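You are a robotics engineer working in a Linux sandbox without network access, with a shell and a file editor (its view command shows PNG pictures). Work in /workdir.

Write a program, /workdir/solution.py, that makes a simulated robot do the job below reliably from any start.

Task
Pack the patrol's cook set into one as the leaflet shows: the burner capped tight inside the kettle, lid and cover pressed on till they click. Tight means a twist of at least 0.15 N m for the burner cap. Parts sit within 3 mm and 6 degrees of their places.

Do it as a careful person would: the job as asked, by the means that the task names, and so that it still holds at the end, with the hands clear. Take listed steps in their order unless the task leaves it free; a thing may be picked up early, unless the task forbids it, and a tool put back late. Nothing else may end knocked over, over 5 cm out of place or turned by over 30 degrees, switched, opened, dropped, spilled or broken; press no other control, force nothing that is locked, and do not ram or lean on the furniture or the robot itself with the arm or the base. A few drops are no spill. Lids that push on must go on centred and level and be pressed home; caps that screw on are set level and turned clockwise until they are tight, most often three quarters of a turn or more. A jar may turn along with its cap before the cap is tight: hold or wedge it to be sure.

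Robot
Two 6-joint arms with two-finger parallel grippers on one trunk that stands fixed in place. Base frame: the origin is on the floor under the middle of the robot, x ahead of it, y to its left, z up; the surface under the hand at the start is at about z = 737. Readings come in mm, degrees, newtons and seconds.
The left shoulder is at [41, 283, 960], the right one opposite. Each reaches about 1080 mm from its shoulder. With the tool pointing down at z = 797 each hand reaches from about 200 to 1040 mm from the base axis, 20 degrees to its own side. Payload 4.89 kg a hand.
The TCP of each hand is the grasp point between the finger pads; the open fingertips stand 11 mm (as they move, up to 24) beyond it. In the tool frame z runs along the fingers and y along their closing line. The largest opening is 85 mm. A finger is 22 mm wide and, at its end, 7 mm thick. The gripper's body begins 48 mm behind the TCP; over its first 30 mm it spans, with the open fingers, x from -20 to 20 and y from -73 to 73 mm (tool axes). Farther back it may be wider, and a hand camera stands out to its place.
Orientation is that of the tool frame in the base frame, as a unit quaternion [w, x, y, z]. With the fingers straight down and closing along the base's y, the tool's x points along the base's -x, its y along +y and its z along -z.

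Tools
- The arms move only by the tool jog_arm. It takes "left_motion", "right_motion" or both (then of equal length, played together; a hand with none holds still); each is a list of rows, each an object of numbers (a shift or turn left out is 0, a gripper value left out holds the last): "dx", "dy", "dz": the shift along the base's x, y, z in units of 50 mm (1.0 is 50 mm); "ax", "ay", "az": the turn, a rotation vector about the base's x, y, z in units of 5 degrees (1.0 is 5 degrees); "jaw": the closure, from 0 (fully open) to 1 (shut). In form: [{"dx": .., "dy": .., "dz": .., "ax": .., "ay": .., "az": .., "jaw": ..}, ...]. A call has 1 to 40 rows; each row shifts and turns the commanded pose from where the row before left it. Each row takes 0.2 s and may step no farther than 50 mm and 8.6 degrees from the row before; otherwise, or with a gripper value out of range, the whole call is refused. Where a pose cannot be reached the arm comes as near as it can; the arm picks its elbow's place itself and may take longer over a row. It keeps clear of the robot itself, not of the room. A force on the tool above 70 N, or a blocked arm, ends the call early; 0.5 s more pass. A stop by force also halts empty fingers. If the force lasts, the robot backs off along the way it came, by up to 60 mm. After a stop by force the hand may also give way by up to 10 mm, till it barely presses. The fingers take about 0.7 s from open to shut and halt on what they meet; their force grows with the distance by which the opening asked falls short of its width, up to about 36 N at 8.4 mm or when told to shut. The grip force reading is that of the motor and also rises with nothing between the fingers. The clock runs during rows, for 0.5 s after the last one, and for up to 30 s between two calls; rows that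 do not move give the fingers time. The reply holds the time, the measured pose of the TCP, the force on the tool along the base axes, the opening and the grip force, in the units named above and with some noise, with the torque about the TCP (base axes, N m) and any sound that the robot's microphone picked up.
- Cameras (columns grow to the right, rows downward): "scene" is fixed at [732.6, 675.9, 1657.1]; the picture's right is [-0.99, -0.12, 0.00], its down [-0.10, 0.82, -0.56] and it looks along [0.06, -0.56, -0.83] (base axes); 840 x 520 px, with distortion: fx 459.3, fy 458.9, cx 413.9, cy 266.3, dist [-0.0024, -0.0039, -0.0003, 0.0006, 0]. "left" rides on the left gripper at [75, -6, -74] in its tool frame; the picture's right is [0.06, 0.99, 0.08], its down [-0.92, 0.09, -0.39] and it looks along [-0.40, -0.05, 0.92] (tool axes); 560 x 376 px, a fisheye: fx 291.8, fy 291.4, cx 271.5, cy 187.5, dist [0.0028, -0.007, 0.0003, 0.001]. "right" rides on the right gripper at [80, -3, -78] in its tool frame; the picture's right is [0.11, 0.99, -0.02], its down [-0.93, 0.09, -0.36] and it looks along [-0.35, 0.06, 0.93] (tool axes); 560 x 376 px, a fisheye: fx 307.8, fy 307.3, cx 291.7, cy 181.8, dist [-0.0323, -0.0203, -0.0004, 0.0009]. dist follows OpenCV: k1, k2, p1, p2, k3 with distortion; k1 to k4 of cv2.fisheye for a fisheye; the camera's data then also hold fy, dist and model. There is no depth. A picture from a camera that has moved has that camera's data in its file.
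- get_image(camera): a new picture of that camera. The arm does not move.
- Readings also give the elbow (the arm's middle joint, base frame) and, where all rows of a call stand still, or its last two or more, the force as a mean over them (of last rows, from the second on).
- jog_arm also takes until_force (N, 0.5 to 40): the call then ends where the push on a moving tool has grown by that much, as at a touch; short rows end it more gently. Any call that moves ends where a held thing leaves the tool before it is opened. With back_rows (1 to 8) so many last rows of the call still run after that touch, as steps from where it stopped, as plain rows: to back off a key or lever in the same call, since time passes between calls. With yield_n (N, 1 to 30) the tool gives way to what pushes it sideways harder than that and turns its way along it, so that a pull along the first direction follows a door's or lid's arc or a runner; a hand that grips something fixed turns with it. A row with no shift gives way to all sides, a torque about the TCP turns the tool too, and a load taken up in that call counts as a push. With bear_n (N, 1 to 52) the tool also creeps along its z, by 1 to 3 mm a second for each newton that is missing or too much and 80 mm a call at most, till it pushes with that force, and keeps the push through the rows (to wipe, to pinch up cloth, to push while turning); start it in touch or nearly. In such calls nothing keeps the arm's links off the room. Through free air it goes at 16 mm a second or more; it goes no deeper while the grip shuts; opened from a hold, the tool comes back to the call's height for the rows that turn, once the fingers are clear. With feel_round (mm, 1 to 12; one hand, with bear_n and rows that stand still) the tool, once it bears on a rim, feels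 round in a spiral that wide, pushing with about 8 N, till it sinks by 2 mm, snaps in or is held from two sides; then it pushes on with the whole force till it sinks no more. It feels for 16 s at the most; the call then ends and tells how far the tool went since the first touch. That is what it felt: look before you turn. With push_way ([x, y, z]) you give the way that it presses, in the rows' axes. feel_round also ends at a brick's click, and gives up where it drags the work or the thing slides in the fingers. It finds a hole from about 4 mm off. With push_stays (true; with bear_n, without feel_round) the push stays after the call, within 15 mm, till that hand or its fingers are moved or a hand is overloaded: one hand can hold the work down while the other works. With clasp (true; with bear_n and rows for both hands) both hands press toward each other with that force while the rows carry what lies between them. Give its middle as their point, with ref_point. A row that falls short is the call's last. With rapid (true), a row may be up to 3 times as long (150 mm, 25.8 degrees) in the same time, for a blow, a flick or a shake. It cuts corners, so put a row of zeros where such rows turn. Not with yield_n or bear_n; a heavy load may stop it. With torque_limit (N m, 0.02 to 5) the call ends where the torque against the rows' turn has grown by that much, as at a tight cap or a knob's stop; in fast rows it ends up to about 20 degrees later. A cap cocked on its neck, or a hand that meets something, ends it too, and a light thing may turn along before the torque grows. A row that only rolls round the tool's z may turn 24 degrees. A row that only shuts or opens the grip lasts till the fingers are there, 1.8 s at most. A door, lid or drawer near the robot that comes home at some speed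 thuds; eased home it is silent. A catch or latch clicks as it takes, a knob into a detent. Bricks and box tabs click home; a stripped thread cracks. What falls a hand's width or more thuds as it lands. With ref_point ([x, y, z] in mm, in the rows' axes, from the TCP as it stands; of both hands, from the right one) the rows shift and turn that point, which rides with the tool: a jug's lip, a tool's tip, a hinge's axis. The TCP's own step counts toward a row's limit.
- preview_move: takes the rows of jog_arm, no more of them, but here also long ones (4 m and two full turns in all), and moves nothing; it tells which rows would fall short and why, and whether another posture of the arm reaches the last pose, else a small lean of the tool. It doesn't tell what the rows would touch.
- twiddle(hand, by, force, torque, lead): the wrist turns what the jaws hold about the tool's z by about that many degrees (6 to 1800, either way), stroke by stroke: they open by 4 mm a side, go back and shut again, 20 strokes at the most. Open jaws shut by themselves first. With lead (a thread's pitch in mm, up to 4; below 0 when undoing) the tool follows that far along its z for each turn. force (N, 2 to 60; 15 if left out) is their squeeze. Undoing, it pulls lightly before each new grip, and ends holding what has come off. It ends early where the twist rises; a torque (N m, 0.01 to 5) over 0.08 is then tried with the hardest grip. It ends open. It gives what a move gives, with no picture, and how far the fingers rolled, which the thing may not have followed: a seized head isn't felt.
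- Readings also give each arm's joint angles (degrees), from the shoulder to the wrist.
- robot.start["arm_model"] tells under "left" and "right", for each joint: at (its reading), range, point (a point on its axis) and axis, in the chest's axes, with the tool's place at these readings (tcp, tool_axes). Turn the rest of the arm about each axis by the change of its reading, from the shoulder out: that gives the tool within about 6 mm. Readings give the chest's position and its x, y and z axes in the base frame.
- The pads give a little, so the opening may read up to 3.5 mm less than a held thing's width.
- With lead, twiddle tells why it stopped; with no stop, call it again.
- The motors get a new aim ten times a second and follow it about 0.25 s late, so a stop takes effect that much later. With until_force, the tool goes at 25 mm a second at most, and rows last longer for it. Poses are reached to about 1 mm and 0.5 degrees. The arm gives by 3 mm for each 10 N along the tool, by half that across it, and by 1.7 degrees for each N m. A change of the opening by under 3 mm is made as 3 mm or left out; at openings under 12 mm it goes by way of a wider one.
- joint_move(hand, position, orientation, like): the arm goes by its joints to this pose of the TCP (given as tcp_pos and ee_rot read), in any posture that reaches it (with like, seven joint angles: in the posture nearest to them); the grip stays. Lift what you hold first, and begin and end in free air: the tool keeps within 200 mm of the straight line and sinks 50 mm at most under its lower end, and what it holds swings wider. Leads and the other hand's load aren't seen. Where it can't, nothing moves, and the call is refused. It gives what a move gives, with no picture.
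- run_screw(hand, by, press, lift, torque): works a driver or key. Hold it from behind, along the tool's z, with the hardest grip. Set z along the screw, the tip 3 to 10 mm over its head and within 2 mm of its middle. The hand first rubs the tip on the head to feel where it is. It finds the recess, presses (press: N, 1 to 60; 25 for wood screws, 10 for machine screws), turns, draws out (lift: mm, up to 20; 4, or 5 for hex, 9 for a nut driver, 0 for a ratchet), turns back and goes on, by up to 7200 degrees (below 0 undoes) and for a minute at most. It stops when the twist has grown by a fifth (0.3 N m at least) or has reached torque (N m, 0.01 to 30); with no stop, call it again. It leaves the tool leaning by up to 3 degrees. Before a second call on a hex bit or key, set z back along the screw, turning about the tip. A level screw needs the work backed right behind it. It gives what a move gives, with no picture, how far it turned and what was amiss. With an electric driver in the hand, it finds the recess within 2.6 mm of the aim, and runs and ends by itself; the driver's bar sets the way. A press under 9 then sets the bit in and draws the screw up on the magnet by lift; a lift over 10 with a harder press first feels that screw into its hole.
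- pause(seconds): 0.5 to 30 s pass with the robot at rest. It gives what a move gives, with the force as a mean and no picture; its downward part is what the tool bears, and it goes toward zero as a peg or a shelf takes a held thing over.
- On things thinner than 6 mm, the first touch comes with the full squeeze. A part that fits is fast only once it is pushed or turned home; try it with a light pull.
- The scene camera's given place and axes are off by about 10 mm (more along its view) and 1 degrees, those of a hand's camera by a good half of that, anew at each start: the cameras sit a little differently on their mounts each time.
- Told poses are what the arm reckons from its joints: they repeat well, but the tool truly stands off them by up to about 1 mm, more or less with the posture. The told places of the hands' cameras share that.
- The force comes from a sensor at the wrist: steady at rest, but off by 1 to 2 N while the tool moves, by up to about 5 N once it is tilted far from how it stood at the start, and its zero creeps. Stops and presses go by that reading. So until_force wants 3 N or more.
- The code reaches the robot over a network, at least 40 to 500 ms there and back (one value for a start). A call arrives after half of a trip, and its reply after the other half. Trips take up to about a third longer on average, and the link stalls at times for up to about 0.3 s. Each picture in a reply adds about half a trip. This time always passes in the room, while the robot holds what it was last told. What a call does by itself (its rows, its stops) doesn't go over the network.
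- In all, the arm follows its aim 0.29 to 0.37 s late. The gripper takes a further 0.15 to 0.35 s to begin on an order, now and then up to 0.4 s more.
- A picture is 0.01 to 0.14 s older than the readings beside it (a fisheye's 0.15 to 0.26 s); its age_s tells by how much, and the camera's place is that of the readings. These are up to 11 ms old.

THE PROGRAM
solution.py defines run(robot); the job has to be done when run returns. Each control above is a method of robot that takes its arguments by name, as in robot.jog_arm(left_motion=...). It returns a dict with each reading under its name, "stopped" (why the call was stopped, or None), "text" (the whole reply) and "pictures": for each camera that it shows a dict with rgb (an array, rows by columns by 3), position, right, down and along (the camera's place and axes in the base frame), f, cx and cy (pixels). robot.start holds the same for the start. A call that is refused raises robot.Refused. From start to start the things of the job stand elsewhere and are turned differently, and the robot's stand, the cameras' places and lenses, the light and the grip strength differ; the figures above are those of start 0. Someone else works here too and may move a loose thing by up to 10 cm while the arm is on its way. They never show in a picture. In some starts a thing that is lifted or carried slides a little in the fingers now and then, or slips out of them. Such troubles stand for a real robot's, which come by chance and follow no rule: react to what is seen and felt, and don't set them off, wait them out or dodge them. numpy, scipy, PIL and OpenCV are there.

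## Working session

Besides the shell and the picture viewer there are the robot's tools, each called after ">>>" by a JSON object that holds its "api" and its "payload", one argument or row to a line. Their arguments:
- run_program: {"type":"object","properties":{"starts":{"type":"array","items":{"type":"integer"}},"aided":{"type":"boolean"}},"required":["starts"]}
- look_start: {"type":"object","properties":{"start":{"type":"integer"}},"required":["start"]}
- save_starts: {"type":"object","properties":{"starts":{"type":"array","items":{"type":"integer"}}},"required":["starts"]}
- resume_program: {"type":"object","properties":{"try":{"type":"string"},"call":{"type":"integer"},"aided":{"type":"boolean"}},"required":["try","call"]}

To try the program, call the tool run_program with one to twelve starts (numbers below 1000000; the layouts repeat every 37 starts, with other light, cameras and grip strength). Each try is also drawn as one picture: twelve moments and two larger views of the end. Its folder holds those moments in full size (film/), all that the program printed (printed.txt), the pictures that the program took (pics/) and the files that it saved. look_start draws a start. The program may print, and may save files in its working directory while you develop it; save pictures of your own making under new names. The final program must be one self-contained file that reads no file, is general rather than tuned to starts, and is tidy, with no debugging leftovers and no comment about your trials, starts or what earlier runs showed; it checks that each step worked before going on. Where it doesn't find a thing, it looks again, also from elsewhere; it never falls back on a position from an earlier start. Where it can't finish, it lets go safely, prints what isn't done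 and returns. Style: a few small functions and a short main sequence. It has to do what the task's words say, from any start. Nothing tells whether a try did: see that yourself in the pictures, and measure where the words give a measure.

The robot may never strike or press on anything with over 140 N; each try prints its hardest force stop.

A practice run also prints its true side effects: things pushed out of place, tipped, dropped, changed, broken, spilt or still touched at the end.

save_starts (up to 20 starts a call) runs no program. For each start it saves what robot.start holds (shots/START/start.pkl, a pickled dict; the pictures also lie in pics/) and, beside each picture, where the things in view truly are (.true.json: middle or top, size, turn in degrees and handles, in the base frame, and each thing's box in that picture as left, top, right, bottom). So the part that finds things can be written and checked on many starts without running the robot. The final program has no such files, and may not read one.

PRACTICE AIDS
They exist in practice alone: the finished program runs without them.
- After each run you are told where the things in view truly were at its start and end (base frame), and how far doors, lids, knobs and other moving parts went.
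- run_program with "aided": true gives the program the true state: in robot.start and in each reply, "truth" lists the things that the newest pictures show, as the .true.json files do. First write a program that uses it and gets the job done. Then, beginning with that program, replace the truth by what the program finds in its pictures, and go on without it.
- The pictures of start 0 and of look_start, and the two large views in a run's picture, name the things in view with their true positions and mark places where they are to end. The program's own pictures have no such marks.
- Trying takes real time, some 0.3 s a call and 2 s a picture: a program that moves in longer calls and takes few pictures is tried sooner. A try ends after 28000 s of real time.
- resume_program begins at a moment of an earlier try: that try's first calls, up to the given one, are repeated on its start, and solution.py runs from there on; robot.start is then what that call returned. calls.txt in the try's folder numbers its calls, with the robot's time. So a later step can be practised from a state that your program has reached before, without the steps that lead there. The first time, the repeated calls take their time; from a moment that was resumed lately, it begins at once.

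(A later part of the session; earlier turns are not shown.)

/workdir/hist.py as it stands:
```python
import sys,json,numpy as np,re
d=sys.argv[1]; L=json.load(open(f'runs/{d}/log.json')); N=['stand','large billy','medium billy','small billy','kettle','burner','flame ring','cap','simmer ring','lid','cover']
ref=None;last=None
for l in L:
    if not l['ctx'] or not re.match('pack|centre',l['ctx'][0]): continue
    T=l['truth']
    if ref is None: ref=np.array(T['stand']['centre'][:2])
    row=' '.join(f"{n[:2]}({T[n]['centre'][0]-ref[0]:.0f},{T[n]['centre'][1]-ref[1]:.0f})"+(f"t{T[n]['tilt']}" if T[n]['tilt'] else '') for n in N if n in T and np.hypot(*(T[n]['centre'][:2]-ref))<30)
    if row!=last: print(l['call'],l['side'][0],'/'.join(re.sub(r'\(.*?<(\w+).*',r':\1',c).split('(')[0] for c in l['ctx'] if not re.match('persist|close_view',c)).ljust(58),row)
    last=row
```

```bash
cd /workdir && sed -n 262,560p main.py
```

```text
    @property
    def pose(self):
        position = np.array(self.read('tcp_pos'))
        rotation = Rotation.from_quat(np.roll(self.read('ee_rot'), -1))
        return np.r_[position, angles(rotation, self.heading(position))]

    def heading(self, point):
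        """Direction of the arm's plane with the hand over this point: the middle of its yaws."""
        x, y = point[:2] - self.base[:2]
        return np.degrees(np.arctan2(y, x) + self.sign * np.arcsin(133 / np.hypot(x, y)))

    def stretch(self, pose):
        """Distance from the shoulder to the first wrist joint in this pose."""
        along = attitude(pose).apply([0, 0, 1])
        wrist = pose[:3] - 242 * along
        normal = np.r_[unit(self.heading(wrist) + 90), 0]
        link = np.cross(along, normal)
        span = wrist - 100 * link / np.linalg.norm(link) - self.base
        return np.linalg.norm(span - normal * (span @ normal))

    def within_reach(self, pose):
        pose = np.array(pose, float)
        while self.stretch(pose) > REACH + 3:
            pose[:2] -= 2 * unit(self.heading(pose))
        return pose

    def play(self, poses, step=40, gap=None, rest=2, **limits):
        """Goes through the poses, setting the opening on the way; returns why it stopped, if it did."""
        way = [self.aim]
        for start, end in zip([self.aim, *poses], poses):
            count = int(max(np.linalg.norm((end - start)[:3]) / step, abs(end - start)[3:].sum() / min(step, 8))) + 1
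            way += [self.within_reach(pose) for pose in np.linspace(start, end, count + 1)[1:]]
        rows = [row_between(a, b) for a, b in zip(way, way[1:])] + [{'dx': 0} for _ in range(rest)]
        if gap is not None:
            rows[0]['jaw'] = float(max(1 - gap / 85, 0))
        for first in range(0, len(rows), 40):
            self.reply = self.robot.jog_arm(**{f'{self.side}_motion': rows[first:first + 40]}, **limits)
            self.heard += str(self.reply.get('heard') or '')
            if self.reply['stopped'] or 'out of reach' in self.reply['text']:
                self.aim = self.pose
                return self.reply['stopped'] or 'out of reach'
        miss = self.pose - way[-1]
        self.aim = way[-1] + (.5 * miss if poses and abs(miss[2]) < 2 else 0)

    def move(self, *poses, **options):
        if stopped := self.play(poses, **options):
            raise Trouble(stopped)

    def travel(self, pose, height, **options):
        """Goes to the pose, crossing over at this height at least."""
        here = self.aim
        self.move(here + UP * max(height - here[2], 0), pose + UP * max(height - pose[2], 0), pose, **options)

    def settle(self, pose):
        """Goes to a pose nearby as exactly as the arm can."""
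        for _ in range(5):
            if np.linalg.norm((self.pose - pose) * [1, 1, .5, .5, .3, .3]) > .45:
                self.move(pose)

    def feel(self, pose, slowly=10):
        """Goes down toward the pose, the last part slowly, till it touches; returns the height left."""
        heights = np.arange(0, np.clip(self.aim[2] - pose[2], 1, slowly), 1.2)[::-1]
        self.play([pose + height * UP for height in heights], step=2.5, rest=0, until_force=3.5)
        return self.pose[2] - pose[2]

    def push(self, force):
        """Changes the downward push to this force, making up for the way the arm gives."""
        give = np.r_[.083 * unit(self.heading(self.aim)), .58, 0, 0, 0]
        self.play([self.aim - give * (force - self.read('ft_force')[2])], step=4)

    def open_to(self, gap):
        self.play([], gap=gap, rest=4)

    def look(self):
        return View(self.robot.get_image(camera=self.side)['pictures'][self.side], self.camera_error)


class Grasp(namedtuple('Grasp', 'arm part depth twist side lean')):
    """A way to hold a part: yaw from the arm's heading, side of the wall, outward lean."""

    def pose(self, foot, slide=np.zeros(5)):
        """The hand's pose with the part upright at foot, after a slide (shift, tilt) in the fingers."""
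        part, yaw = self.part, self.arm.heading(foot) + self.twist
        depth = self.depth - 5 * np.sin(np.radians(self.lean))
        pinched = foot + np.r_[self.side * part.wall * unit(yaw + 90), part.height - depth]
        pad = slide[:3] + [-6 * np.sign(self.lean), 0, fingertip(part.width)]
        rotation = attitude([yaw, self.lean, 0]) * Rotation.from_rotvec([*-slide[3:], 0], degrees=True)
        return np.r_[pinched - rotation.apply(pad), angles(rotation, yaw)]

    def reaches(self, foot):
        return self.arm.stretch(self.pose(foot)) < REACH

    def holds(self):
        return max(1.2, self.part.width - 4) < self.arm.read('finger_gap') < self.part.width + 4

    def seen_slide(self):
        """How the part lies in the fingers, by the hand's camera."""
        view, hand, part = self.arm.look(), self.arm.pose, self.part

        def pixels_of(_, slide):
            held = self.pose(part.foot, slide)
            turn = (attitude(held) * attitude(hand).inv()).as_matrix()
            return view.project((outline(part.rings) + part.foot - held[:3]) @ turn + hand[:3])

        tilt = part.radius / 20
        return fit([view], part.rings, pixels_of, np.zeros(5), [3, .5, 3, tilt, tilt],
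                   (8, 6, 4, 3, 2, 2, 1.5, 1.5, 1, 1))


# ---------------------------------------------------------------- the table and what stands on it

class Bench:
    """Knows where the parts are, and finds them again."""
    GRID = grid_between((330, -830), (1200, 830), 2.5)

    def __init__(self, robot):
        self.arms = [Arm(robot, 'left'), Arm(robot, 'right')]
        self.working = self.arms[0]
        self.parts = {part.name: part for part in cook_set()}
        self.stack = [self.parts['stand']]
        self.z = 740.     # the table's rough height, till it is seen and felt
        self.area = None
        for part in self.parts.values():
            part.foot = np.array([0, 0, self.z])

    def standing(self, but=()):
        """Rows of x, y, radius and top of the parts."""
        return np.array([[*part.foot[:2], part.radius, part.foot[2] + part.height]
                         for part in self.parts.values() if part not in but])

    def room(self, points, but=()):
        """Distance from each point to each part."""
        others = self.standing(but)
        return apart(points[..., None, :], others) - others[:, 2]

    def holds(self, part):
        """Whether the part has been set into the stand."""
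        return part.foot[2] > self.z + 1

    def note(self, part, place):
        """Takes down a part's new place; what is packed in it has moved along."""
        shift = np.r_[place - part.foot[:2], 0]
        for each in self.stack[self.stack.index(part):] if part in self.stack else [part]:
            each.foot = each.foot + shift

    def visible(self, part):
        """A copy of the part with those of its edges that show."""
        return replace(part, rings=part.rims if part in self.stack[:-1] else part.rings)

    def park(self, but=None):
        for arm in self.arms:
            aside = np.array([480, 640 * arm.sign, self.z + 300, 0, 0, 0])
            if arm is not but and apart(arm.pose, aside) > 20:
                arm.travel(aside, self.z + 150, step=45)

    def go(self, arm, pose, gap=85):
        """Takes the empty hand to a pose, over the parts and with the other hand out of its way."""
        self.park(but=arm)
        self.working = arm
        arm.travel(pose, max(self.z + 105, self.standing()[:, 3].max() + 35), gap=gap)

    def overviews(self, yaw):
        """Views from high up that cover the table."""
        for arm in self.arms:
            for x, y, lean in ((560, 150, 0), (700, 120, 0), (860, 180, -15),
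                               (860, 480, -15), (660, 500, 0), (500, 450, 0)):
                self.go(arm, np.array([x + 10 * arm.sign, y * arm.sign, self.z + 345, yaw * arm.sign, lean, 0]))
                yield arm.look()

    def find(self, views, parts, slack=1):
        """Places the parts where the views show them best; returns those that they don't show."""
        scores = {part: match(views, part, self.GRID, slack) for part in parts}
        while scores:
            best = max(scores, key=lambda part: scores[part].max())
            if scores[best].max() < SEEN:
                break
            self.note(best, self.GRID.reshape(-1, 2)[scores.pop(best).argmax()])
            for part, score in scores.items():
                score[apart(self.GRID, best.foot) < best.radius + part.radius - 10] = 0
        return list(scores)

    def calibrate(self, views, parts, z_spread, blurs):
        """Fits the cameras' mounts, the table's height, the set's size and the parts' places."""
        rings = [ring for part in parts for ring in part.rims]
        owners = [index for index, part in enumerate(parts) for _ in part.rims]
        points, (left, right) = outline(rings), (arm.camera_error for arm in self.arms)

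        def feet(values):
            return np.c_[values[14:].reshape(-1, 2), np.full(len(parts), values[12])]

        def pixels_of(view, values):
            return view.project(points * values[13] + feet(values)[owners, None],
                                values[:6] if view.error is left else values[6:12])

        guess = np.r_[left, right, self.z, 1, np.ravel([part.foot[:2] for part in parts])]
        spread = [1, 1, 1, 6, 6, 6] * 2 + [z_spread, .03] + [10, 10] * len(parts)
        values = fit(views, rings, pixels_of, guess, spread, blurs)
        left[:], right[:], self.z = values[:6], values[6:12], values[12]
        for part, foot in zip(parts, feet(values)):
            part.foot = foot
        for part in self.parts.values():
            part.foot[2] = self.z
            part.resize(values[13])

    def outline_area(self, views):
        """Marks what is surely table: the parts' spread, and from there up to the near edge."""
        _, edges, covered = zip(*(view.from_above(self.GRID, self.z) for view in views))
        lines = sum((edge ** 2).sum(2) for edge in edges) / (sum(covered) + 1)
        rims = np.vstack([outline([(r, 0, 0)])[0, :, :2] + [x, y] for x, y, r, _ in self.standing()])
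        candidates = []
        for angle in np.arange(-40, 40, .25):
            ahead = (rims @ unit(angle)).min() + 10 - self.GRID @ unit(angle)
            votes, _ = np.histogram(ahead, 40, (0, 200), weights=(lines * np.exp(-2j * np.radians(angle))).real)
            candidates.append((votes.max(), angle, (rims @ unit(angle)).min() - max(5 * votes.argmax() - 35, 0)))
        _, angle, front = max(candidates)
        self.area = ConvexHull(np.vstack([rims, rims - np.outer(rims @ unit(angle) - front, unit(angle))])).equations

    def spots(self, radius):
        """Places where a thing of this radius stands wholly on the table."""
        points = self.GRID[::3, ::3].reshape(-1, 2)
        return points[(points @ self.area[:, :2].T + self.area[:, 2]).max(1) < 2 - radius]

    def touch_table(self, arm):
        spots = self.spots(30)
        cost = np.maximum(60 - self.room(spots).min(1), 0) * 20 + abs(apart(spots, arm.base) - 700)
        for _ in range(3):
            spot = spots[cost.argmin()]
            pose = np.r_[spot, self.z + fingertip(0), arm.heading(spot), 0, 0]
            self.go(arm, pose + 90 * UP, gap=0)
            if arm.feel(pose + 18 * UP, slowly=1) < 3 and arm.feel(pose - 22 * UP, slowly=40) > 3:
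                return arm.pose[2] - fingertip(0)
            cost[apart(spots, spot) < 120] = np.inf
        raise Hopeless('the table top could not be felt')

    def views_around(self, arm):
        """Close views of a part from all sides, which show how the camera sits on the hand."""
        part = min(self.parts.values(), key=lambda part: abs(apart(part.foot, arm.base) - 600) - 2 * part.radius)
        for yaw in arm.heading(part.foot) + np.linspace(-150, 150, 5):
            self.go(arm, np.r_[part.foot[:2] + 25 * unit(yaw), self.z + 125, yaw, 0, 0])
            yield arm.look()

    def survey(self):
        """Finds all parts. The billies differ by size alone, so the others give the scale first."""
        parts, views = list(self.parts.values()), []
        distinct = [self.parts[name] for name in ('stand', 'cover', 'lid', 'simmer ring', 'flame ring')]
        for yaw in (0, 40, -40):
            views += self.overviews(yaw)
            missing = self.find(views, distinct, slack=4)
            if len(missing) < 3:
                self.calibrate(views, [p for p in distinct if p not in missing], 10, (8, 8, 6, 6, 4, 4, 3, 2, 2))
                missing = self.find(views, parts)
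            if not missing:
                break
        else:
            raise Hopeless('not found: ' + ', '.join(part.name for part in missing))
        self.outline_area(views)
        heights = []
        for arm in self.arms[::-1]:
            heights.append(self.touch_table(arm))
            views += self.views_around(arm)
        self.z = np.mean(heights) if np.ptp(heights) < 3 else min(heights)
        self.calibrate(views, parts, .01, (10, 8, 6, 4, 3, 2, 2, 1.5, 1.5, 1, 1))

    def look_round(self):
        """Finds the loose parts anew, and the stand by the innermost billy that it holds."""
        loose, pot = [part for part in self.parts.values() if part not in self.stack], self.visible(self.stack[:4][-1])
        for part in loose:
            part.foot[2] = self.z
        views = []
        for yaw in (0, 40):
            views += self.overviews(yaw)
            if not (missing := self.find(views, loose + [pot])):
                return self.note(self.stack[0], pot.foot[:2])
        raise Hopeless('not found upright on the table: ' + ', '.join(part.name for part in missing))

    def close_view(self, arm, part):
        """A view from straight above the part, with the hand leaning so that all of it shows."""
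        top = part.foot[2] + part.height
        z = max(top + 2.6 * part.radius, self.standing()[:, 3].max() + 115)
        lean = max(np.degrees(np.arctan2(part.radius + 14, z - top)) - arm.sight_behind, 0)
        turns = [[yaw, lean, 0] for yaw in arm.heading(part.foot) + arm.sign * np.arange(0, 161, 20)]
        poses = [np.r_[[*part.foot[:2], z] - attitude(turn).apply(arm.camera_place), turn] for turn in turns]
        self.go(arm, min(poses, key=lambda pose: max(arm.stretch(pose), REACH)))
        return arm.look()

    def confirm(self, arm, *parts):
        """Measures places from close above the first part; it is trouble if one has moved."""
        view = self.close_view(arm, parts[0])
        for part in parts:
            if part in self.stack and part.tint != GREY:
                silhouette = replace(part, rings=[(*max(part.rings)[:2], -1)], tint=ANY)
                place, score = locate(view.filtered(part.tint), silhouette, 8)
            else:
                place, score = locate(view, self.visible(part), 8)
            if score < (SEEN / 2 if self.holds(part) else SEEN):
                self.look_round()
                raise Trouble(f'the {part.name} was not where it had been')
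            self.note(part, place)
```

```bash
cd /workdir; cat solution.py; python3 summ.py 019
```

```text
import sys
sys.path.insert(0,'/workdir')
import dev
def run(robot): dev.run(robot)
== runs/019_start116 nudges ['small', 'burner', 'small', 'small', 'small', 'small', 'small', 'small', 'small', 'small', 'small', 'small'] reloc ['simmer', 'stand']
    < pack  STACK large[0.5,-0] medium[0.8,-0.2] small[1.1,0.6] kettle[0.4,-0.2] burner[-0.9,-0.2] flame[-0.8,-0.7] cap[1.2,-1.6]
    TRUE  large[0,0] medium[1,0] small[1,1] kettle[0,0] burner[0,0] flame[0,-1]
    taps [] screw ['1.08', '-0.72', '-2.42', '-2.62'] [('0.07', None), ('0.07', None), ('0.07', '10'), ('0.21', '5')]
    heard []
     kettle: the fingers met something; trying again
     small billy: the fingers met something; trying again
     small billy: the fingers met something; trying again
     small billy: the fingers met something; trying again
     small billy: the fingers met something; trying again
     small billy: the fingers met something; trying again
     small billy: the fingers met something; trying again
     small billy: the fingers met something; trying again
     small billy: the fingers met something; trying again
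     small billy: the fingers met something; trying again
     small billy: the fingers met something; trying again
     Stopped: the small billy would not go to its place. Not packed: simmer ring, lid, cover.
== runs/019_start117 nudges ['kettle', 'burner', 'burner', 'lid'] reloc ['stand']
    < pack  STACK large[0.2,-0.1] medium[0.2,0.3] small[-0.5,-0.1] kettle[0.7,2.8] burner[1.3,2.7] flame[1.5,3.4] cap[2,4] simmer[3.5,6.8] lid[-0.8,0.8] cover[-0.2,0.2]
    TRUE  large[1,0] medium[1,0] small[0,0] kettle[0,1] burner[1,1] flame[2,2] cap[3,4] simmer[2,2] lid[0,1]
    taps [] screw ['1.04', '-0.66', '-2.36', '-2.26'] [('0.07', None), ('0.07', None), ('0.07', '3'), ('0.21', '4')]
    heard [('#403', 'snap', '28.1'), ('#455', 'snap', '19.1')]
== runs/019_start118 nudges [] reloc ['stand', 'cap']
    < pack  STACK large[0.7,-0.4] medium[-0.6,-0.2] small[0.3,-0.1] kettle[0.7,-0.6] burner[0.6,-0.5] flame[0.4,-0.4] cap[0.6,-1.1] simmer[1.1,-1.4] lid[0.3,0.9] cover[-0.5,-0.4]
    TRUE  large[1,0] medium[-1,0] small[1,1] kettle[1,1] burner[1,1] flame[1,1] cap[1,1] simmer[1,0] lid[1,1]
    taps [('large', 2)] screw ['0.56', '-0.94', '-2.74', '-3.04'] [('0.07', None), ('0.07', None), ('0.07', '5'), ('0.21', '5')]
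    heard [('#406', 'snap', '7.7'), ('#444', 'snap', '12.4')]
     large billy: it has moved; trying again
     large billy: the large billy was not where it had been; trying again
== runs/019_start119 nudges ['large', 'kettle', 'kettle', 'burner'] reloc ['burner', 'stand', 'flame']
    < centre  STACK large[0.5,0.2] medium[0.5,0.5] small[0.5,-0.1] kettle[0.7,-0.1] burner[-0.4,-0.3]
    TRUE  large[1,-1] medium[2,-1] small[1,0] kettle[1,0] burner[2,0]
    taps [('stand', 2)] screw [] []
    heard []
     flame ring: stopped in row 18 (left hand): the held thing left the tool; the commanded pose is now the measured one; trying 
     Stopped: not found upright on the table: flame ring. Not packed: flame ring, cap, simmer ring, lid, cover.
== runs/019_start120 nudges ['burner', 'small', 'small', 'small', 'small', 'small', 'small', 'small', 'small', 'small', 'small'] reloc ['large', 'stand', 'medium', 'burner']
    < pack  STACK large[0.7,-0.6] medium[0.5,0] small[0.7,-0.6] kettle[1.7,0.9] burner[-0,0.5] flame[-0.1,0.3] cap[2.9,0.8]
    TRUE  large[1,-1] medium[1,0] small[2,-1] kettle[2,0] burner[0,0] flame[0,0]
    taps [('burner', 15)] screw ['0.47', '-1.13', '-2.53', '-3.13'] [('0.07', None), ('0.07', None), ('0.07', '12'), ('0.21', '6')]
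    heard []
     burner: it came to rest 3 mm off its height; trying again
     small billy: the fingers met something; trying again
     small billy: the fingers met something; trying again
     small billy: the fingers met something; trying again
     small billy: the fingers met something; trying again
     small billy: the fingers met something; trying again
     small billy: the fingers met something; trying again
     small billy: the fingers met something; trying again
     small billy: the fingers met something; trying again
     small billy: the fingers met something; trying again
     small billy: the fingers met something; trying again
     Stopped: the small billy would not go to its place. Not packed: simmer ring, lid, cover.
== runs/019_start121 nudges ['burner', 'lid'] reloc ['burner', 'stand', 'lid']
    < pack  STACK large[0.5,0.1] medium[0.2,0.2] small[0.1,-0.1] kettle[1.3,1.2] burner[-0.8,1.1] flame[-0.6,0.8] cap[0.8,3.4] simmer[1.6,3.9] lid[-0.3,0.6] cover[0.9,-0.4]
    TRUE  large[1,0] medium[1,0] small[1,0] kettle[0,0] burner[0,1] flame[0,1] cap[0,1] simmer[0,1] lid[0,0]
    taps [('stand', 2), ('lid', 2)] screw ['0.84', '-0.76', '-2.26', '-2.66'] [('0.07', None), ('0.07', None), ('0.07', '3'), ('0.21', '4')]
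    heard [('#421', 'snap', '17.9'), ('#471', 'snap', '13.2')]
burner in view       28 rms 0.69 max 1.7 (121) score min 0.49 (119) med 0.81
burner out hover     10 rms 0.96 max 2.3 (120) score min 0.48 (120) med 0.56
burner out view      10 rms 0.67 max 1.3 (117) score min 0.50 (117) med 0.54
cap in view          31 rms 0.84 max 1.6 (121) score min 0.33 (117) med 0.38
cap out hover        6 rms 0.82 max 1.3 (121) score min 0.29 (117) med 0.36
cap out view         6 rms 0.81 max 1.3 (121) score min 0.39 (120) med 0.43
cover in view        6 rms 0.86 max 0.9 (117) score min 0.58 (117) med 0.68
cover out hover      3 rms 0.71 max 0.9 (118) score min 0.52 (117) med 0.57
cover out view       3 rms 1.01 max 1.5 (117) score min 0.56 (117) med 0.65
flame in view        5 rms 0.53 max 0.8 (117) score min 0.73 (118) med 0.75
flame out hover      6 rms 0.64 max 0.7 (116) score min 0.65 (119) med 0.79
flame out view       6 rms 0.72 max 0.8 (119) score min 0.81 (116) med 0.81
kettle in view       28 rms 0.76 max 1.8 (121) score min 0.74 (120) med 0.77
kettle out hover     7 rms 0.62 max 0.8 (118) score min 0.60 (117) med 0.61
kettle out view      7 rms 0.67 max 1.1 (117) score min 0.71 (116) med 0.76
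large in view        13 rms 1.13 max 2.0 (119) score min 0.64 (118) med 0.67
large out hover      7 rms 1.17 max 2.0 (119) score min 0.47 (116) med 0.51
large out view       8 rms 1.06 max 1.9 (119) score min 0.66 (118) med 0.69
lid in view          11 rms 1.14 max 1.7 (121) score min 0.80 (117) med 0.81
lid out hover        4 rms 1.22 max 1.8 (121) score min 0.59 (118) med 0.60
lid out view         4 rms 1.35 max 2.0 (121) score min 0.81 (118) med 0.82
medium in view       12 rms 0.76 max 1.1 (118) score min 0.65 (116) med 0.68
medium out hover     7 rms 0.46 max 0.7 (120) score min 0.41 (118) med 0.50
medium out view      7 rms 0.70 max 1.1 (117) score min 0.67 (116) med 0.70
simmer in view       3 rms 1.08 max 1.6 (121) score min 0.76 (117) med 0.78
simmer out hover     4 rms 1.04 max 1.7 (121) score min 0.79 (118) med 0.81
simmer out view      4 rms 0.83 max 1.3 (121) score min 0.79 (116) med 0.79
small in view        39 rms 0.68 max 1.9 (121) score min 0.62 (116) med 0.70
small out hover      6 rms 1.15 max 2.3 (121) score min 0.47 (120) med 0.52
small out view       6 rms 1.08 max 1.6 (121) score min 0.59 (116) med 0.68
stand out hover      6 rms 0.54 max 1.0 (116) score min 0.42 (117) med 0.47
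stand out view       114 rms 0.95 max 1.9 (121) score min 0.46 (120) med 0.69
```

```bash
cd /workdir && python3 hist.py 019_start116 | tail -22; python3 hist.py 019_start120 | tail -22; grep -n "screw_tight" runs/019_start116/trace.txt
```

```text
105 l pack/transfer:large/lower:large/seen_slide:large           st(0,0) la(0,0)
134 r pack/transfer:medium/lower:medium/seen_slide:medium        st(0,0) la(0,0) me(0,0)
149 r pack/confirm:medium                                        st(0,0) la(0,0) me(1,0)
169 r pack/transfer:small/lower:small/seen_slide:small           st(0,0) la(0,0) me(1,0) sm(1,1)
217 l pack/transfer:kettle/lower:kettle/seen_slide:kettle        st(0,0) la(0,0) me(1,0) sm(1,1) ke(0,0)
235 l pack/transfer:burner/lower:burner/seen_slide:burner        st(0,0) la(0,0) me(1,0) sm(1,1) ke(0,0) bu(2,0)
245 l pack/confirm:burner                                        st(0,0) la(0,0) me(1,0) sm(1,1) ke(0,0) bu(1,-1)
265 l centre/confirm:stand                                       st(0,0) la(0,0) me(1,0) sm(1,1) ke(0,0) bu(0,0)
279 l pack/transfer:flame/lower:flame/seen_slide:flame           st(0,0) la(0,0) me(1,0) sm(1,1) ke(0,0) bu(0,0) fl(-1,-1)
287 l pack/confirm:flame                                         st(0,0) la(0,0) me(1,0) sm(1,1) ke(0,0) bu(0,0) fl(0,-1)
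300 l pack/transfer:cap/lower:cap/seen_slide:cap                 st(0,0) la(0,0) me(1,0) sm(1,1) ke(0,0) bu(0,0) fl(0,-1) ca(0,0)
321 l pack/screw_tight:cap/lay_fingers_on:cap/confirm:cap        st(0,0) la(0,0) me(1,0) sm(1,0) ke(1,-1) bu(0,-1) fl(0,-2) ca(0,-1)
349 l pack/confirm:cap                                           st(0,0) la(0,0) me(1,-1) sm(2,-1) ke(2,-3) bu(2,-2) fl(1,-2) ca(2,-2)
362 l centre/confirm:stand                                       st(0,0) la(0,0) me(2,-1) sm(2,-1) ke(2,-3) bu(2,-2) fl(1,-3) ca(2,-2)
373 l centre/confirm:stand                                       st(0,0) la(0,0) me(2,-1) sm(2,-1) ke(2,-4) bu(2,-2) fl(2,-3) ca(2,-2)
379 l centre/confirm:stand                                       st(0,0) la(0,0) me(2,-1) sm(3,-1) ke(3,-4) bu(2,-2) fl(2,-3) ca(2,-2)
390 l centre/confirm:stand                                       st(0,0) la(0,0) me(2,-1) sm(3,-1) ke(4,-4) bu(3,-3) fl(3,-4) ca(3,-3)
398 l centre/confirm:stand                                       st(0,0) la(0,0) me(2,-1) sm(4,-2) ke(4,-4) bu(4,-3) fl(4,-4) ca(4,-3)
407 l centre/confirm:stand                                       st(0,0) la(0,0) me(2,-1) sm(4,-3) ke(4,-5) bu(4,-4) fl(4,-5) ca(4,-4)
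414 l centre/confirm:stand                                       st(0,0) la(1,0) me(2,-1) sm(5,-2) ke(5,-4) bu(5,-3) fl(5,-4) ca(5,-3)
420 l centre/confirm:stand                                       st(0,0) la(1,0) me(2,-2) sm(5,-2) ke(6,-5) bu(5,-3) fl(5,-4) ca(5,-3)
429 l centre/confirm:stand                                       st(0,0) la(1,0) me(2,-2) sm(5,-2) ke(6,-5) bu(6,-3) fl(5,-4) ca(6,-3)
196 r pack/confirm:kettle                                        st(0,0) la(1,-1) me(1,0) sm(1,-1) ke(1,-1)
228 l pack/transfer:burner/lower:burner/seen_slide:burner        st(0,0) la(1,-1) me(1,0) sm(1,-1) ke(1,-1) bu(1,0)t1
301 l pack/transfer:burner/lower:burner/seen_slide:burner        st(0,0) la(1,-1) me(1,0) sm(2,-1) ke(2,0)
316 l pack/transfer:burner/lower:burner/seen_slide:burner        st(0,0) la(1,-1) me(1,0) sm(2,-1) ke(2,0) bu(2,0)
326 l pack/confirm:burner                                        st(0,0) la(1,-1) me(1,0) sm(2,-1) ke(2,0) bu(1,0)
339 l centre/confirm:stand                                       st(0,0) la(1,-1) me(1,0) sm(2,-1) ke(2,-1) bu(0,0)
351 r pack/transfer:flame/lower:flame/seen_slide:flame           st(0,0) la(1,-1) me(1,0) sm(2,-1) ke(2,-1) bu(0,0) fl(0,0)
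356 r pack/confirm:flame                                         st(0,0) la(1,-1) me(1,0) sm(2,-1) ke(2,0) bu(0,0) fl(0,0)
370 l pack/transfer:cap/lower:cap/seen_slide:cap                 st(0,0) la(1,-1) me(1,0) sm(2,-1) ke(2,0) bu(0,0) fl(0,0) ca(1,0)
378 l pack/screw_tight:cap/lay_fingers_on:cap/confirm:cap        st(0,0) la(1,-1) me(1,0) sm(2,-1) ke(2,0) bu(1,0) fl(0,0) ca(1,0)
389 l pack/screw_tight:cap/lay_fingers_on:cap/confirm:cap        st(0,0) la(1,-1) me(1,0) sm(2,-1) ke(2,0) bu(0,1) fl(0,0) ca(0,1)
401 l pack/screw_tight:cap/lay_fingers_on:cap/confirm:cap        st(0,0) la(1,-1) me(1,0) sm(2,-1) ke(2,0) bu(1,1) fl(0,0) ca(1,1)
409 l pack/screw_tight:cap/lay_fingers_on:cap/confirm:cap        st(0,0) la(1,-1) me(1,0) sm(2,-1) ke(3,0) bu(1,1) fl(1,0) ca(1,1)
422 l pack/confirm:cap                                           st(0,0) la(1,-1) me(2,0) sm(3,-1) ke(4,-1) bu(3,0) fl(3,0) ca(3,0)
435 l centre/confirm:stand                                       st(0,0) la(1,-1) me(2,-1) sm(3,-1) ke(4,-1) bu(3,0) fl(3,0) ca(3,0)
441 l centre/confirm:stand                                       st(0,0) la(1,-1) me(3,-3) sm(4,-4) ke(5,-4) bu(4,-3) fl(4,-3) ca(4,-3)
449 l centre/confirm:stand                                       st(0,0) la(1,-1) me(3,-3) sm(5,-4) ke(6,-4) bu(5,-3) fl(5,-3) ca(5,-3)
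455 l centre/confirm:stand                                       st(0,0) la(1,-1) me(3,-3) sm(6,-5) ke(7,-5) bu(6,-3) fl(6,-4) ca(6,-3)
463 l centre/confirm:stand                                       st(0,0) la(2,-1) me(4,-3) sm(7,-5) ke(8,-5) bu(7,-4) fl(6,-4) ca(7,-4)
471 l centre/confirm:stand                                       st(0,0) la(2,-2) me(4,-4) sm(7,-5) ke(8,-5) bu(7,-4) fl(7,-5) ca(7,-4)
482 l centre/confirm:stand                                       st(0,0) la(2,-2) me(5,-3) sm(7,-5) ke(8,-5) bu(7,-4) fl(7,-4) ca(7,-4)
488 l centre/confirm:stand                                       st(0,0) la(3,-2) me(5,-4) sm(8,-5) ke(9,-6) bu(8,-4) fl(8,-5) ca(8,-4)
822:    > screw_tight(<cap [681.5, 31.7, 785.1]>)
901:    < screw_tight  
```

```bash
cd /workdir && n=$(grep -n "< screw_tight" runs/019_start116/trace.txt | cut -d: -f1); sed -n "$n,+60p" runs/019_start116/trace.txt | sed 's/^ *//' | cut -c1-220
```

```text
< screw_tight  
> confirm(left, <cap [681.9, 31.6, 782.4]>)
> close_view(left, <cap [681.9, 31.6, 782.4]>)
#348 787.4s L 8 [59.6, -28.4, 16.1, 1.6, 6.8, -24.2] [85.0]  -> [743.7, 2.1, 849.0] F [-0.5, 0.5, 0.2] Tz 0.02 gap 85.2  
#349 picture 86 left
< close_view  
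> locate(<cap [681.9, 31.6, 782.4]>, 8)
< locate [[683.57, 30.32],0.43] ERR [-0.4, 0.3] tilt 0 z [782.0, 801.0]
< confirm  
< persist  
< pack  STACK large[0.5, -0.0] medium[0.8, -0.2] small[1.1, 0.6] kettle[0.4, -0.2] burner[-0.9, -0.2] flame[-0.8, -0.7] cap[1.2, -1.6]
TRUE  large[0.0, 0.0] medium[1.0, -1.0] small[2.0, -1.0] kettle[2.0, -3.0] burner[2.0, -2.0] flame[1.0, -2.0] cap[2.0, -2.0]
> centre(small billy)
> persist(<small billy [683.5, 32.5, 757.7]>)
> confirm(left, <stand [682.4, 31.9, 746.5]>, <small billy [683.5, 32.5, 757.7]>)
> close_view(left, <stand [682.4, 31.9, 746.5]>)
#350 789.8s L 6 [-11.7, 5.1, 57.6, 3.2, 8.0, 0.0] [85.0]  -> [731.7, 7.2, 907.0] F [-0.2, 0.1, 0.6] Tz 0.0 gap 85.2  
#351 picture 87 left
< close_view  
> locate(<stand [682.4, 31.9, 746.5]>, 8)
< locate [[682.52, 32.1],0.70] ERR [0.5, 0.1] tilt 0 z [746.0, 793.0]
> locate(<small billy [683.6, 32.7, 757.7]>, 8)
< locate [[684.69, 30.92],0.68] ERR [0.7, -0.1] tilt 0 z [757.0, 815.0]
< confirm  
> choose_grasp(<small billy [684.7, 30.9, 757.7]>, 6.28, 0)
< choose_grasp Grasp(left,<small billy [684.7, 30.9, 757.7]>,6.28,0,1,0) 
> nudge(Grasp(left,<small billy [684.7, 30.9, 757.7]>,6.28,0,1,0), [682.52, 32.1])
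> grip(Grasp(left,<small billy [684.7, 30.9, 757.7]>,6.28,0,1,0))
#352 793.6s L 7 [-24.9, 80.4, -64.2, -5.4, -13.7, -0.0] [13.0]  -> [707.2, 87.5, 843.4] F [-0.1, -0.4, 0.6] Tz 0.02 gap 12.7  
#353 795.1s L 3 [0.0, 0.0, 0.0, 0.0, 0.0, 0.0]   -> [707.2, 87.5, 843.4] F [0.0, -0.3, 0.4] Tz 0.02 gap 12.7  
#354 796.6s L 3 [0.0, 0.0, 0.0, 0.0, 0.0, 0.0]   -> [707.2, 87.5, 843.4] F [0.3, -0.5, 0.3] Tz 0.02 gap 12.7  
#355 798.1s L 3 [0.0, 0.0, 0.0, 0.0, 0.0, 0.0]   -> [707.2, 87.5, 843.4] F [0.2, -0.6, 0.5] Tz 0.02 gap 12.7  
#356 799.6s L 3 [0.0, 0.0, 0.0, 0.0, 0.0, 0.0]   -> [707.2, 87.5, 843.4] F [0.0, -0.4, 0.4] Tz 0.02 gap 12.7  
#357 801.2s L 3 [0.0, 0.0, 0.0, 0.0, 0.0, 0.0]   -> [707.2, 87.5, 843.4] F [0.2, -0.5, 0.2] Tz 0.02 gap 12.7  
#358 802.9s L 6 [0.0, 0.0, -13.3, 0.0, 0.0, 0.0]  {'until_force': 3.5} -> [707.2, 87.8, 839.0] F [0.7, -0.8, 1.2] Tz 0.01 gap 12.7 STOP stopped in row 5 (left hand): the force on the tool changed by as much as was asked;
<! grip Trouble the fingers met something
<! nudge Trouble the fingers met something
PRINT small billy: the fingers met something; trying again
> let_go(left, 22)
#359 805.0s L 4 [0, 0, 0, 0, 0, 0] [17.2]  -> [707.2, 87.7, 839.1] F [0.2, -0.4, 0.6] Tz 0.0 gap 16.8  
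#360 807.5s L 8 [0.0, 0.0, 22.0, 0.0, 0.0, 0.0]   -> [707.1, 87.5, 861.6] F [-0.2, -0.5, -0.4] Tz 0.0 gap 16.8  
< let_go  
> confirm(left, <stand [682.5, 32.1, 746.5]>, <small billy [684.7, 30.9, 757.7]>)
> close_view(left, <stand [682.5, 32.1, 746.5]>)
#361 810.8s L 7 [24.9, -80.2, 48.6, 5.5, 13.7, 0.1] [85.0]  -> [732.0, 7.7, 909.5] F [0.2, -0.5, 0.0] Tz -0.02 gap 85.2  
#362 picture 88 left
< close_view  
> locate(<stand [682.5, 32.1, 746.5]>, 8)
< locate [[682.31, 31.97],0.71] ERR [0.3, -0.0] tilt 0 z [746.0, 793.0]
> locate(<small billy [684.5, 30.8, 757.7]>, 8)
< locate [[684.47, 30.62],0.70] ERR [0.5, -0.4] tilt 0 z [757.0, 815.0]
< confirm  
> choose_grasp(<small billy [684.5, 30.6, 757.7]>, 6.28, 40)
< choose_grasp Grasp(left,<small billy [684.5, 30.6, 757.7]>,6.28,40,1,0) 
> nudge(Grasp(left,<small billy [684.5, 30.6, 757.7]>,6.28,40,1,0), [682.31, 31.97])
> grip(Grasp(left,<small billy [684.5, 30.6, 757.7]>,6.28,40,1,0))
#363 815.4s L 11 [-66.9, 80.9, -64.0, -0.4, -14.5, 39.8] [13.0]  -> [664.7, 88.8, 845.3] F [0.3, 0.0, 0.0] Tz 0.01 gap 13.3  
#364 816.9s L 3 [0.2, -0.2, 0.2, -0.1, 0.0, -0.0]   -> [664.7, 88.8, 845.3] F [0.3, 0.3, -0.1] Tz 0.01 gap 13.3  
#365 818.4s L 3 [0.2, -0.2, 0.2, -0.1, 0.0, -0.0]   -> [664.7, 88.8, 845.3] F [0.3, 0.2, 0.1] Tz 0.01 gap 13.3  
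#366 819.9s L 3 [0.2, -0.2, 0.2, -0.1, 0.0, -0.0]   -> [665.6, 88.6, 846.4] F [0.6, -0.5, 0.8] Tz 0.0 gap 13.3  
#367 821.4s L 3 [-0.2, -0.1, -0.3, -0.1, 0.0, -0.0]   -> [665.6, 88.6, 846.4] F [0.5, -0.4, 0.9] Tz 0.01 gap 13.3  
```

```bash
cd /workdir && for r in 019_start116 019_start120 019_start117; do echo == $r; awk '/> screw_tight/{p=1} p{print} /< screw_tight/{exit}' runs/$r/trace.txt | sed 's/^ *//' | grep -vE '^(. close_view|. confirm|. lift_off|> locate|.*picture|> lay)' | grep -v "\[85.0\]" | cut -c1-175 | tail -27; done
```

```text
== 019_start116
#323 715.1s L 16 [-0.1, -0.2, -22.9, 0.0, 0.1, 0.0]  {'until_force': 3.5} -> [682.4, 31.8, 826.6] F [-0.2, -0.7, 1.4] Tz 0.02 gap 24.1 STOP stopped in row 13 (left hand): the 
< lay_fingers_on -0.72 
#324 717.2s L 6 [-1.6, 0.6, -11.9, 0.0, 0.0, 0.0]   -> [682.2, 32.0, 825.5] F [-0.4, -1.2, 21.5] Tz 0.01 gap 24.4  
#325 727.7s L 40 [0.0, 0.0, -1.8, -0.0, -0.0, -319.0]  {'torque_limit': 0.07} -> [681.9, 31.8, 824.2] F [0.5, 0.2, 18.2] Tz 0.01 gap 24.4  
#326 729.6s L 5 [1.4, -0.6, 10.6, 0.0, 0.0, 0.0]   -> [682.1, 31.5, 825.0] F [0.6, -0.5, 1.5] Tz -0.01 gap 24.1  
#327 731.5s L 5 [0.0, 0.0, 8.0, 0.0, 0.0, 0.0]   -> [681.7, 31.8, 832.9] F [0.1, -0.8, 0.5] Tz 0.01 gap 24.1  
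< locate [[681.87, 31.08],0.36] ERR [-0.1, 0.1] tilt 0 z [782.0, 801.0]
#330 743.7s L 25 [-60.9, 28.8, -11.0, 3.8, -2.3, 159.5] [24.0]  -> [681.2, 31.7, 841.1] F [0.0, -0.5, 0.6] Tz 0.01 gap 24.1  
#331 745.2s L 3 [0.3, -0.3, 0.1, 0.1, -0.0, 0.1]   -> [682.1, 31.4, 841.3] F [-0.4, -0.7, 0.3] Tz 0.01 gap 24.1  
#332 748.8s L 16 [-0.1, -0.2, -23.0, 0.1, -0.0, 0.1]  {'until_force': 3.5} -> [682.3, 31.5, 824.9] F [-0.2, -0.8, 1.5] Tz 0.01 gap 24.1 STOP stopped in row 14 (left hand): the
< lay_fingers_on -2.42 
#333 750.9s L 6 [-1.6, 0.6, -11.9, 0.0, 0.0, 0.0]   -> [682.0, 31.9, 823.7] F [-0.4, -1.0, 21.3] Tz 0.02 gap 24.4  
#334 755.2s L 40 [0.0, 0.0, -1.8, -0.0, 0.0, -319.0]  {'torque_limit': 0.07} -> [682.1, 31.7, 824.6] F [0.0, 0.2, 3.0] Tz -0.03 gap 24.1 STOP stopped in row 10 (left hand): th
#335 756.7s L 3 [0.2, -0.1, 1.7, 0.0, 0.0, 0.0]   -> [682.1, 31.7, 824.9] F [0.1, 0.2, 0.7] Tz 0.0 gap 24.1  
#336 758.7s L 5 [0.0, 0.0, 8.0, 0.0, 0.0, 0.0]   -> [682.6, 31.2, 832.7] F [0.4, -1.0, 0.1] Tz -0.01 gap 24.1  
< locate [[681.92, 31.63],0.40] ERR [-0.1, 0.6] tilt 0 z [782.0, 801.0]
#339 766.3s L 10 [-61.3, 30.2, -11.0, -0.1, -6.1, 39.4] [24.0]  -> [682.4, 31.2, 840.7] F [0.3, 0.0, 0.8] Tz 0.02 gap 24.1  
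#340 767.8s L 3 [-0.2, 0.2, 0.3, -0.2, 0.0, 0.1]   -> [682.5, 32.1, 840.8] F [0.1, -0.1, 1.0] Tz 0.01 gap 24.1  
#341 769.2s L 3 [-0.3, -0.2, 0.3, 0.1, -0.0, 0.1]   -> [681.3, 31.6, 841.5] F [0.5, -0.5, 0.3] Tz 0.0 gap 24.1  
#342 770.8s L 3 [0.3, 0.0, -0.1, 0.1, -0.0, 0.1]   -> [682.3, 31.5, 841.5] F [-0.3, -0.1, 0.1] Tz 0.0 gap 24.1  
#343 774.4s L 16 [-0.2, 0.1, -23.1, -0.1, 0.0, -0.1]  {'until_force': 3.5} -> [682.2, 31.4, 824.7] F [0.5, -0.2, 1.1] Tz 0.01 gap 24.1 STOP stopped in row 14 (left hand): the 
< lay_fingers_on -2.62 
#344 777.9s L 9 [-3.6, 1.4, -27.2, 0.0, 0.0, 0.0]   -> [682.5, 31.6, 822.0] F [-1.2, 1.4, 49.1] Tz 0.01 gap 23.7  
#345 780.6s L 20 [0.0, 0.0, -0.4, -0.0, -0.0, -79.0]  {'torque_limit': 0.21} -> [683.4, 30.7, 824.0] F [-2.1, 0.7, 7.2] Tz 0.02 gap 22.0 STOP stopped in row 5 (left hand): the
#346 783.0s L 4 [0.6, -0.2, 4.2, 0.0, 0.0, 0.0]   -> [683.9, 30.3, 825.8] F [-0.9, 0.0, 0.0] Tz 0.01 gap 24.8  
#347 784.9s L 5 [0.0, 0.0, 8.0, 0.0, 0.0, 0.0]   -> [683.7, 30.5, 833.6] F [-0.2, -0.5, 0.0] Tz 0.0 gap 24.8  
< screw_tight  
== 019_start120
< lay_fingers_on -1.13 
#396 872.7s L 6 [-1.7, 0.6, -12.6, 0.0, 0.0, 0.0]   -> [794.6, 3.8, 821.3] F [-1.1, 0.0, 20.1] Tz 0.02 gap 23.8  
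#397 881.6s L 40 [0.0, 0.0, -1.8, -0.0, 0.0, -319.0]  {'torque_limit': 0.07} -> [794.6, 4.0, 819.5] F [0.5, 1.4, 18.6] Tz 0.01 gap 23.8  
#398 883.4s L 5 [1.4, -0.5, 10.8, 0.0, 0.0, 0.0]   -> [794.4, 3.9, 820.6] F [0.2, 0.2, 1.3] Tz 0.0 gap 23.8  
#399 885.2s L 5 [0.0, 0.0, 8.0, 0.0, 0.0, 0.0]   -> [794.5, 4.1, 828.2] F [-0.2, 0.8, -0.7] Tz -0.02 gap 23.8  
< locate [[794.92, 3.46],0.41] ERR [-0.1, -0.5] tilt 0 z [777.0, 796.0]
#402 897.4s L 18 [-49.5, -46.7, -7.1, 8.3, -0.2, 99.6] [24.0]  -> [794.8, 3.6, 837.4] F [-0.1, 0.5, 0.0] Tz 0.02 gap 24.1  
#403 901.3s L 17 [0.1, -0.1, -23.1, -0.1, 0.0, -0.1]  {'until_force': 3.5} -> [794.5, 4.4, 820.6] F [0.1, 0.6, 1.2] Tz 0.02 gap 24.1 STOP stopped in row 16 (left hand): the fo
< lay_fingers_on -2.53 
#404 903.3s L 6 [-1.6, 0.6, -12.1, 0.0, 0.0, 0.0]   -> [795.0, 4.1, 819.5] F [-1.0, 0.5, 18.5] Tz 0.01 gap 24.1  
#405 906.4s L 40 [0.0, 0.0, -1.8, -0.0, 0.0, -319.0]  {'torque_limit': 0.07} -> [795.4, 3.8, 820.1] F [-0.1, 0.4, 1.9] Tz -0.01 gap 24.1 STOP stopped in row 12 (left hand): th
#406 907.9s L 3 [0.1, -0.1, 1.1, 0.0, 0.0, 0.0]   -> [795.4, 3.8, 820.3] F [0.0, 0.1, 0.7] Tz 0.01 gap 24.1  
#407 909.7s L 5 [0.0, 0.0, 8.0, 0.0, 0.0, 0.0]   -> [795.3, 3.6, 828.0] F [-0.3, 0.2, -0.7] Tz 0.01 gap 24.1  
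< locate [[795.05, 3.44],0.43] ERR [0.1, -0.6] tilt 0 z [777.0, 796.0]
#410 914.9s L 8 [-50.9, -46.8, -6.7, 4.6, -7.9, -20.4] [24.0]  -> [795.0, 2.8, 836.8] F [0.1, 1.0, -0.1] Tz 0.01 gap 24.1  
#411 916.3s L 3 [0.0, 0.3, 0.2, -0.1, -0.1, -0.0]   -> [795.0, 2.8, 836.8] F [-0.1, 1.0, -0.2] Tz 0.01 gap 24.1  
#412 917.8s L 3 [0.0, 0.3, 0.2, -0.1, -0.1, -0.0]   -> [794.8, 3.8, 837.3] F [0.3, 0.6, -0.2] Tz 0.01 gap 24.1  
#413 919.2s L 3 [0.1, -0.2, -0.1, 0.0, 0.1, -0.0]   -> [794.9, 3.9, 837.3] F [0.4, 0.5, -0.1] Tz 0.0 gap 24.1  
#414 920.7s L 3 [0.1, -0.2, -0.1, 0.0, 0.1, -0.0]   -> [794.9, 3.9, 837.3] F [0.2, 0.5, -0.2] Tz 0.01 gap 24.1  
#415 922.2s L 3 [0.1, -0.2, -0.1, 0.0, 0.1, -0.0]   -> [794.9, 3.9, 837.3] F [0.2, 0.3, -0.3] Tz 0.01 gap 24.1  
#416 925.8s L 16 [0.1, -0.2, -23.1, 0.0, 0.1, -0.0]  {'until_force': 3.5} -> [795.5, 2.9, 820.0] F [-0.4, 0.7, 0.3] Tz 0.02 gap 24.1 STOP stopped in row 15 (left hand): the fo
< lay_fingers_on -3.13 
#417 928.5s L 9 [-3.7, 1.4, -27.7, 0.0, 0.0, 0.0]   -> [795.8, 3.1, 818.2] F [-2.3, 1.2, 45.8] Tz 0.02 gap 24.8  
#418 931.2s L 20 [0.0, 0.0, -0.4, 0.0, -0.0, -79.0]  {'torque_limit': 0.21} -> [796.6, 2.8, 819.6] F [-0.2, 0.9, 4.2] Tz -0.03 gap 24.1 STOP stopped in row 6 (left hand): the 
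#419 932.7s L 3 [0.3, -0.1, 2.4, 0.0, 0.0, 0.0]   -> [796.9, 2.7, 820.0] F [0.1, 0.7, 0.5] Tz 0.0 gap 24.1  
#420 934.5s L 5 [0.0, 0.0, 8.0, 0.0, 0.0, 0.0]   -> [796.9, 2.8, 827.8] F [-0.3, 0.3, -0.5] Tz -0.01 gap 24.1  
< screw_tight  
== 019_start117
#298 601.1s L 3 [0.2, -0.3, 0.3, 0.0, -0.1, -0.2]   -> [793.6, 18.8, 834.9] F [0.2, 0.4, 0.4] Tz -0.03 gap 24.4  
#299 604.0s L 16 [-0.1, 0.3, -23.0, 0.1, 0.2, 0.1]  {'until_force': 3.5} -> [793.7, 19.3, 820.3] F [0.0, -0.4, 1.4] Tz -0.01 gap 24.4 STOP stopped in row 11 (left hand): the f
< lay_fingers_on -0.66 
#300 605.8s L 6 [-1.6, 0.6, -11.9, 0.0, 0.0, 0.0]   -> [793.2, 19.5, 819.3] F [0.7, -0.7, 20.2] Tz -0.01 gap 24.8  
#301 618.9s L 40 [0.0, 0.0, -1.8, -0.0, 0.0, -319.0]  {'torque_limit': 0.07} -> [793.1, 19.4, 817.8] F [1.0, 0.4, 18.4] Tz 0.01 gap 24.4  
#302 620.5s L 5 [1.4, -0.5, 10.7, 0.0, 0.0, 0.0]   -> [793.2, 19.5, 818.7] F [0.1, 0.3, 1.0] Tz -0.01 gap 24.4  
#303 622.2s L 5 [0.0, 0.0, 8.0, 0.0, 0.0, 0.0]   -> [793.1, 19.5, 827.1] F [0.1, -0.2, 0.8] Tz -0.03 gap 24.4  
< locate [[793.36, 19.76],0.35] ERR [-0.6, -0.2] tilt 0 z [775.0, 795.0]
#306 633.6s L 20 [-69.6, -22.8, -8.7, 4.0, -0.8, 119.5] [24.0]  -> [794.7, 20.3, 835.1] F [0.5, 0.1, 1.0] Tz -0.02 gap 24.4  
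#307 634.8s L 3 [-0.7, -0.3, -0.1, 0.0, -0.1, 0.1]   -> [794.7, 20.3, 835.2] F [0.3, 0.2, 1.0] Tz -0.02 gap 24.4  
#308 636.1s L 3 [-0.7, -0.3, -0.1, 0.0, -0.1, 0.1]   -> [793.4, 19.7, 835.2] F [0.6, 0.6, 0.4] Tz -0.02 gap 24.4  
#309 639.6s L 17 [-0.0, 0.0, -23.1, -0.0, 0.2, -0.2]  {'until_force': 3.5} -> [793.3, 19.6, 818.6] F [0.4, -0.2, 1.9] Tz -0.01 gap 24.4 STOP stopped in row 15 (left hand): the
< lay_fingers_on -2.36 
#310 641.3s L 5 [-1.6, 0.6, -11.7, 0.0, 0.0, 0.0]   -> [793.3, 19.7, 817.7] F [0.0, 0.2, 20.4] Tz -0.02 gap 24.8  
#311 642.5s L 40 [0.0, 0.0, -1.8, -0.0, -0.0, -319.0]  {'torque_limit': 0.07} -> [793.4, 19.6, 818.3] F [-0.6, 0.0, 3.9] Tz -0.02 gap 24.4 STOP stopped in row 3 (left hand): t
#312 643.7s L 3 [0.3, -0.1, 2.3, 0.0, 0.0, 0.0]   -> [794.4, 19.4, 819.4] F [-0.1, -0.1, 1.0] Tz -0.02 gap 24.4  
#313 645.4s L 5 [0.0, 0.0, 8.0, 0.0, 0.0, 0.0]   -> [794.2, 19.2, 828.0] F [0.3, 0.4, 0.2] Tz -0.03 gap 24.4  
< locate [[793.2, 19.48],0.36] ERR [0.2, -0.5] tilt 0 z [775.0, 794.0]
#316 651.6s L 6 [-69.6, -23.8, -8.6, 1.7, -4.4, -0.5] [24.0]  -> [792.6, 19.8, 834.7] F [0.1, 0.2, 1.0] Tz -0.01 gap 23.6  
#317 652.9s L 3 [0.3, -0.2, 0.1, -0.1, -0.0, -0.0]   -> [793.5, 19.3, 834.6] F [0.2, -0.4, 1.3] Tz -0.02 gap 23.6  
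#318 656.3s L 16 [-0.2, 0.1, -22.8, -0.1, -0.0, -0.0]  {'until_force': 3.5} -> [793.2, 19.7, 818.7] F [0.3, 0.0, 1.7] Tz -0.01 gap 23.6 STOP stopped in row 14 (left hand): the
< lay_fingers_on -2.26 
#319 658.7s L 9 [-3.6, 1.3, -26.9, 0.0, 0.0, 0.0]   -> [793.0, 20.0, 816.8] F [-0.2, 1.0, 44.1] Tz -0.01 gap 24.8  
#320 660.4s L 20 [0.0, 0.0, -0.4, 0.0, 0.0, -79.0]  {'torque_limit': 0.21} -> [794.6, 19.5, 818.4] F [-1.1, 0.4, 5.6] Tz 0.01 gap 23.6 STOP stopped in row 4 (left hand): the t
#321 661.6s L 3 [0.4, -0.2, 3.2, 0.0, 0.0, 0.0]   -> [794.7, 19.5, 818.8] F [-0.4, 0.0, 0.7] Tz -0.02 gap 23.6  
#322 663.3s L 5 [0.0, 0.0, 8.0, 0.0, 0.0, 0.0]   -> [794.5, 19.4, 826.9] F [-0.3, 0.1, 0.5] Tz -0.02 gap 23.6  
< screw_tight  
```

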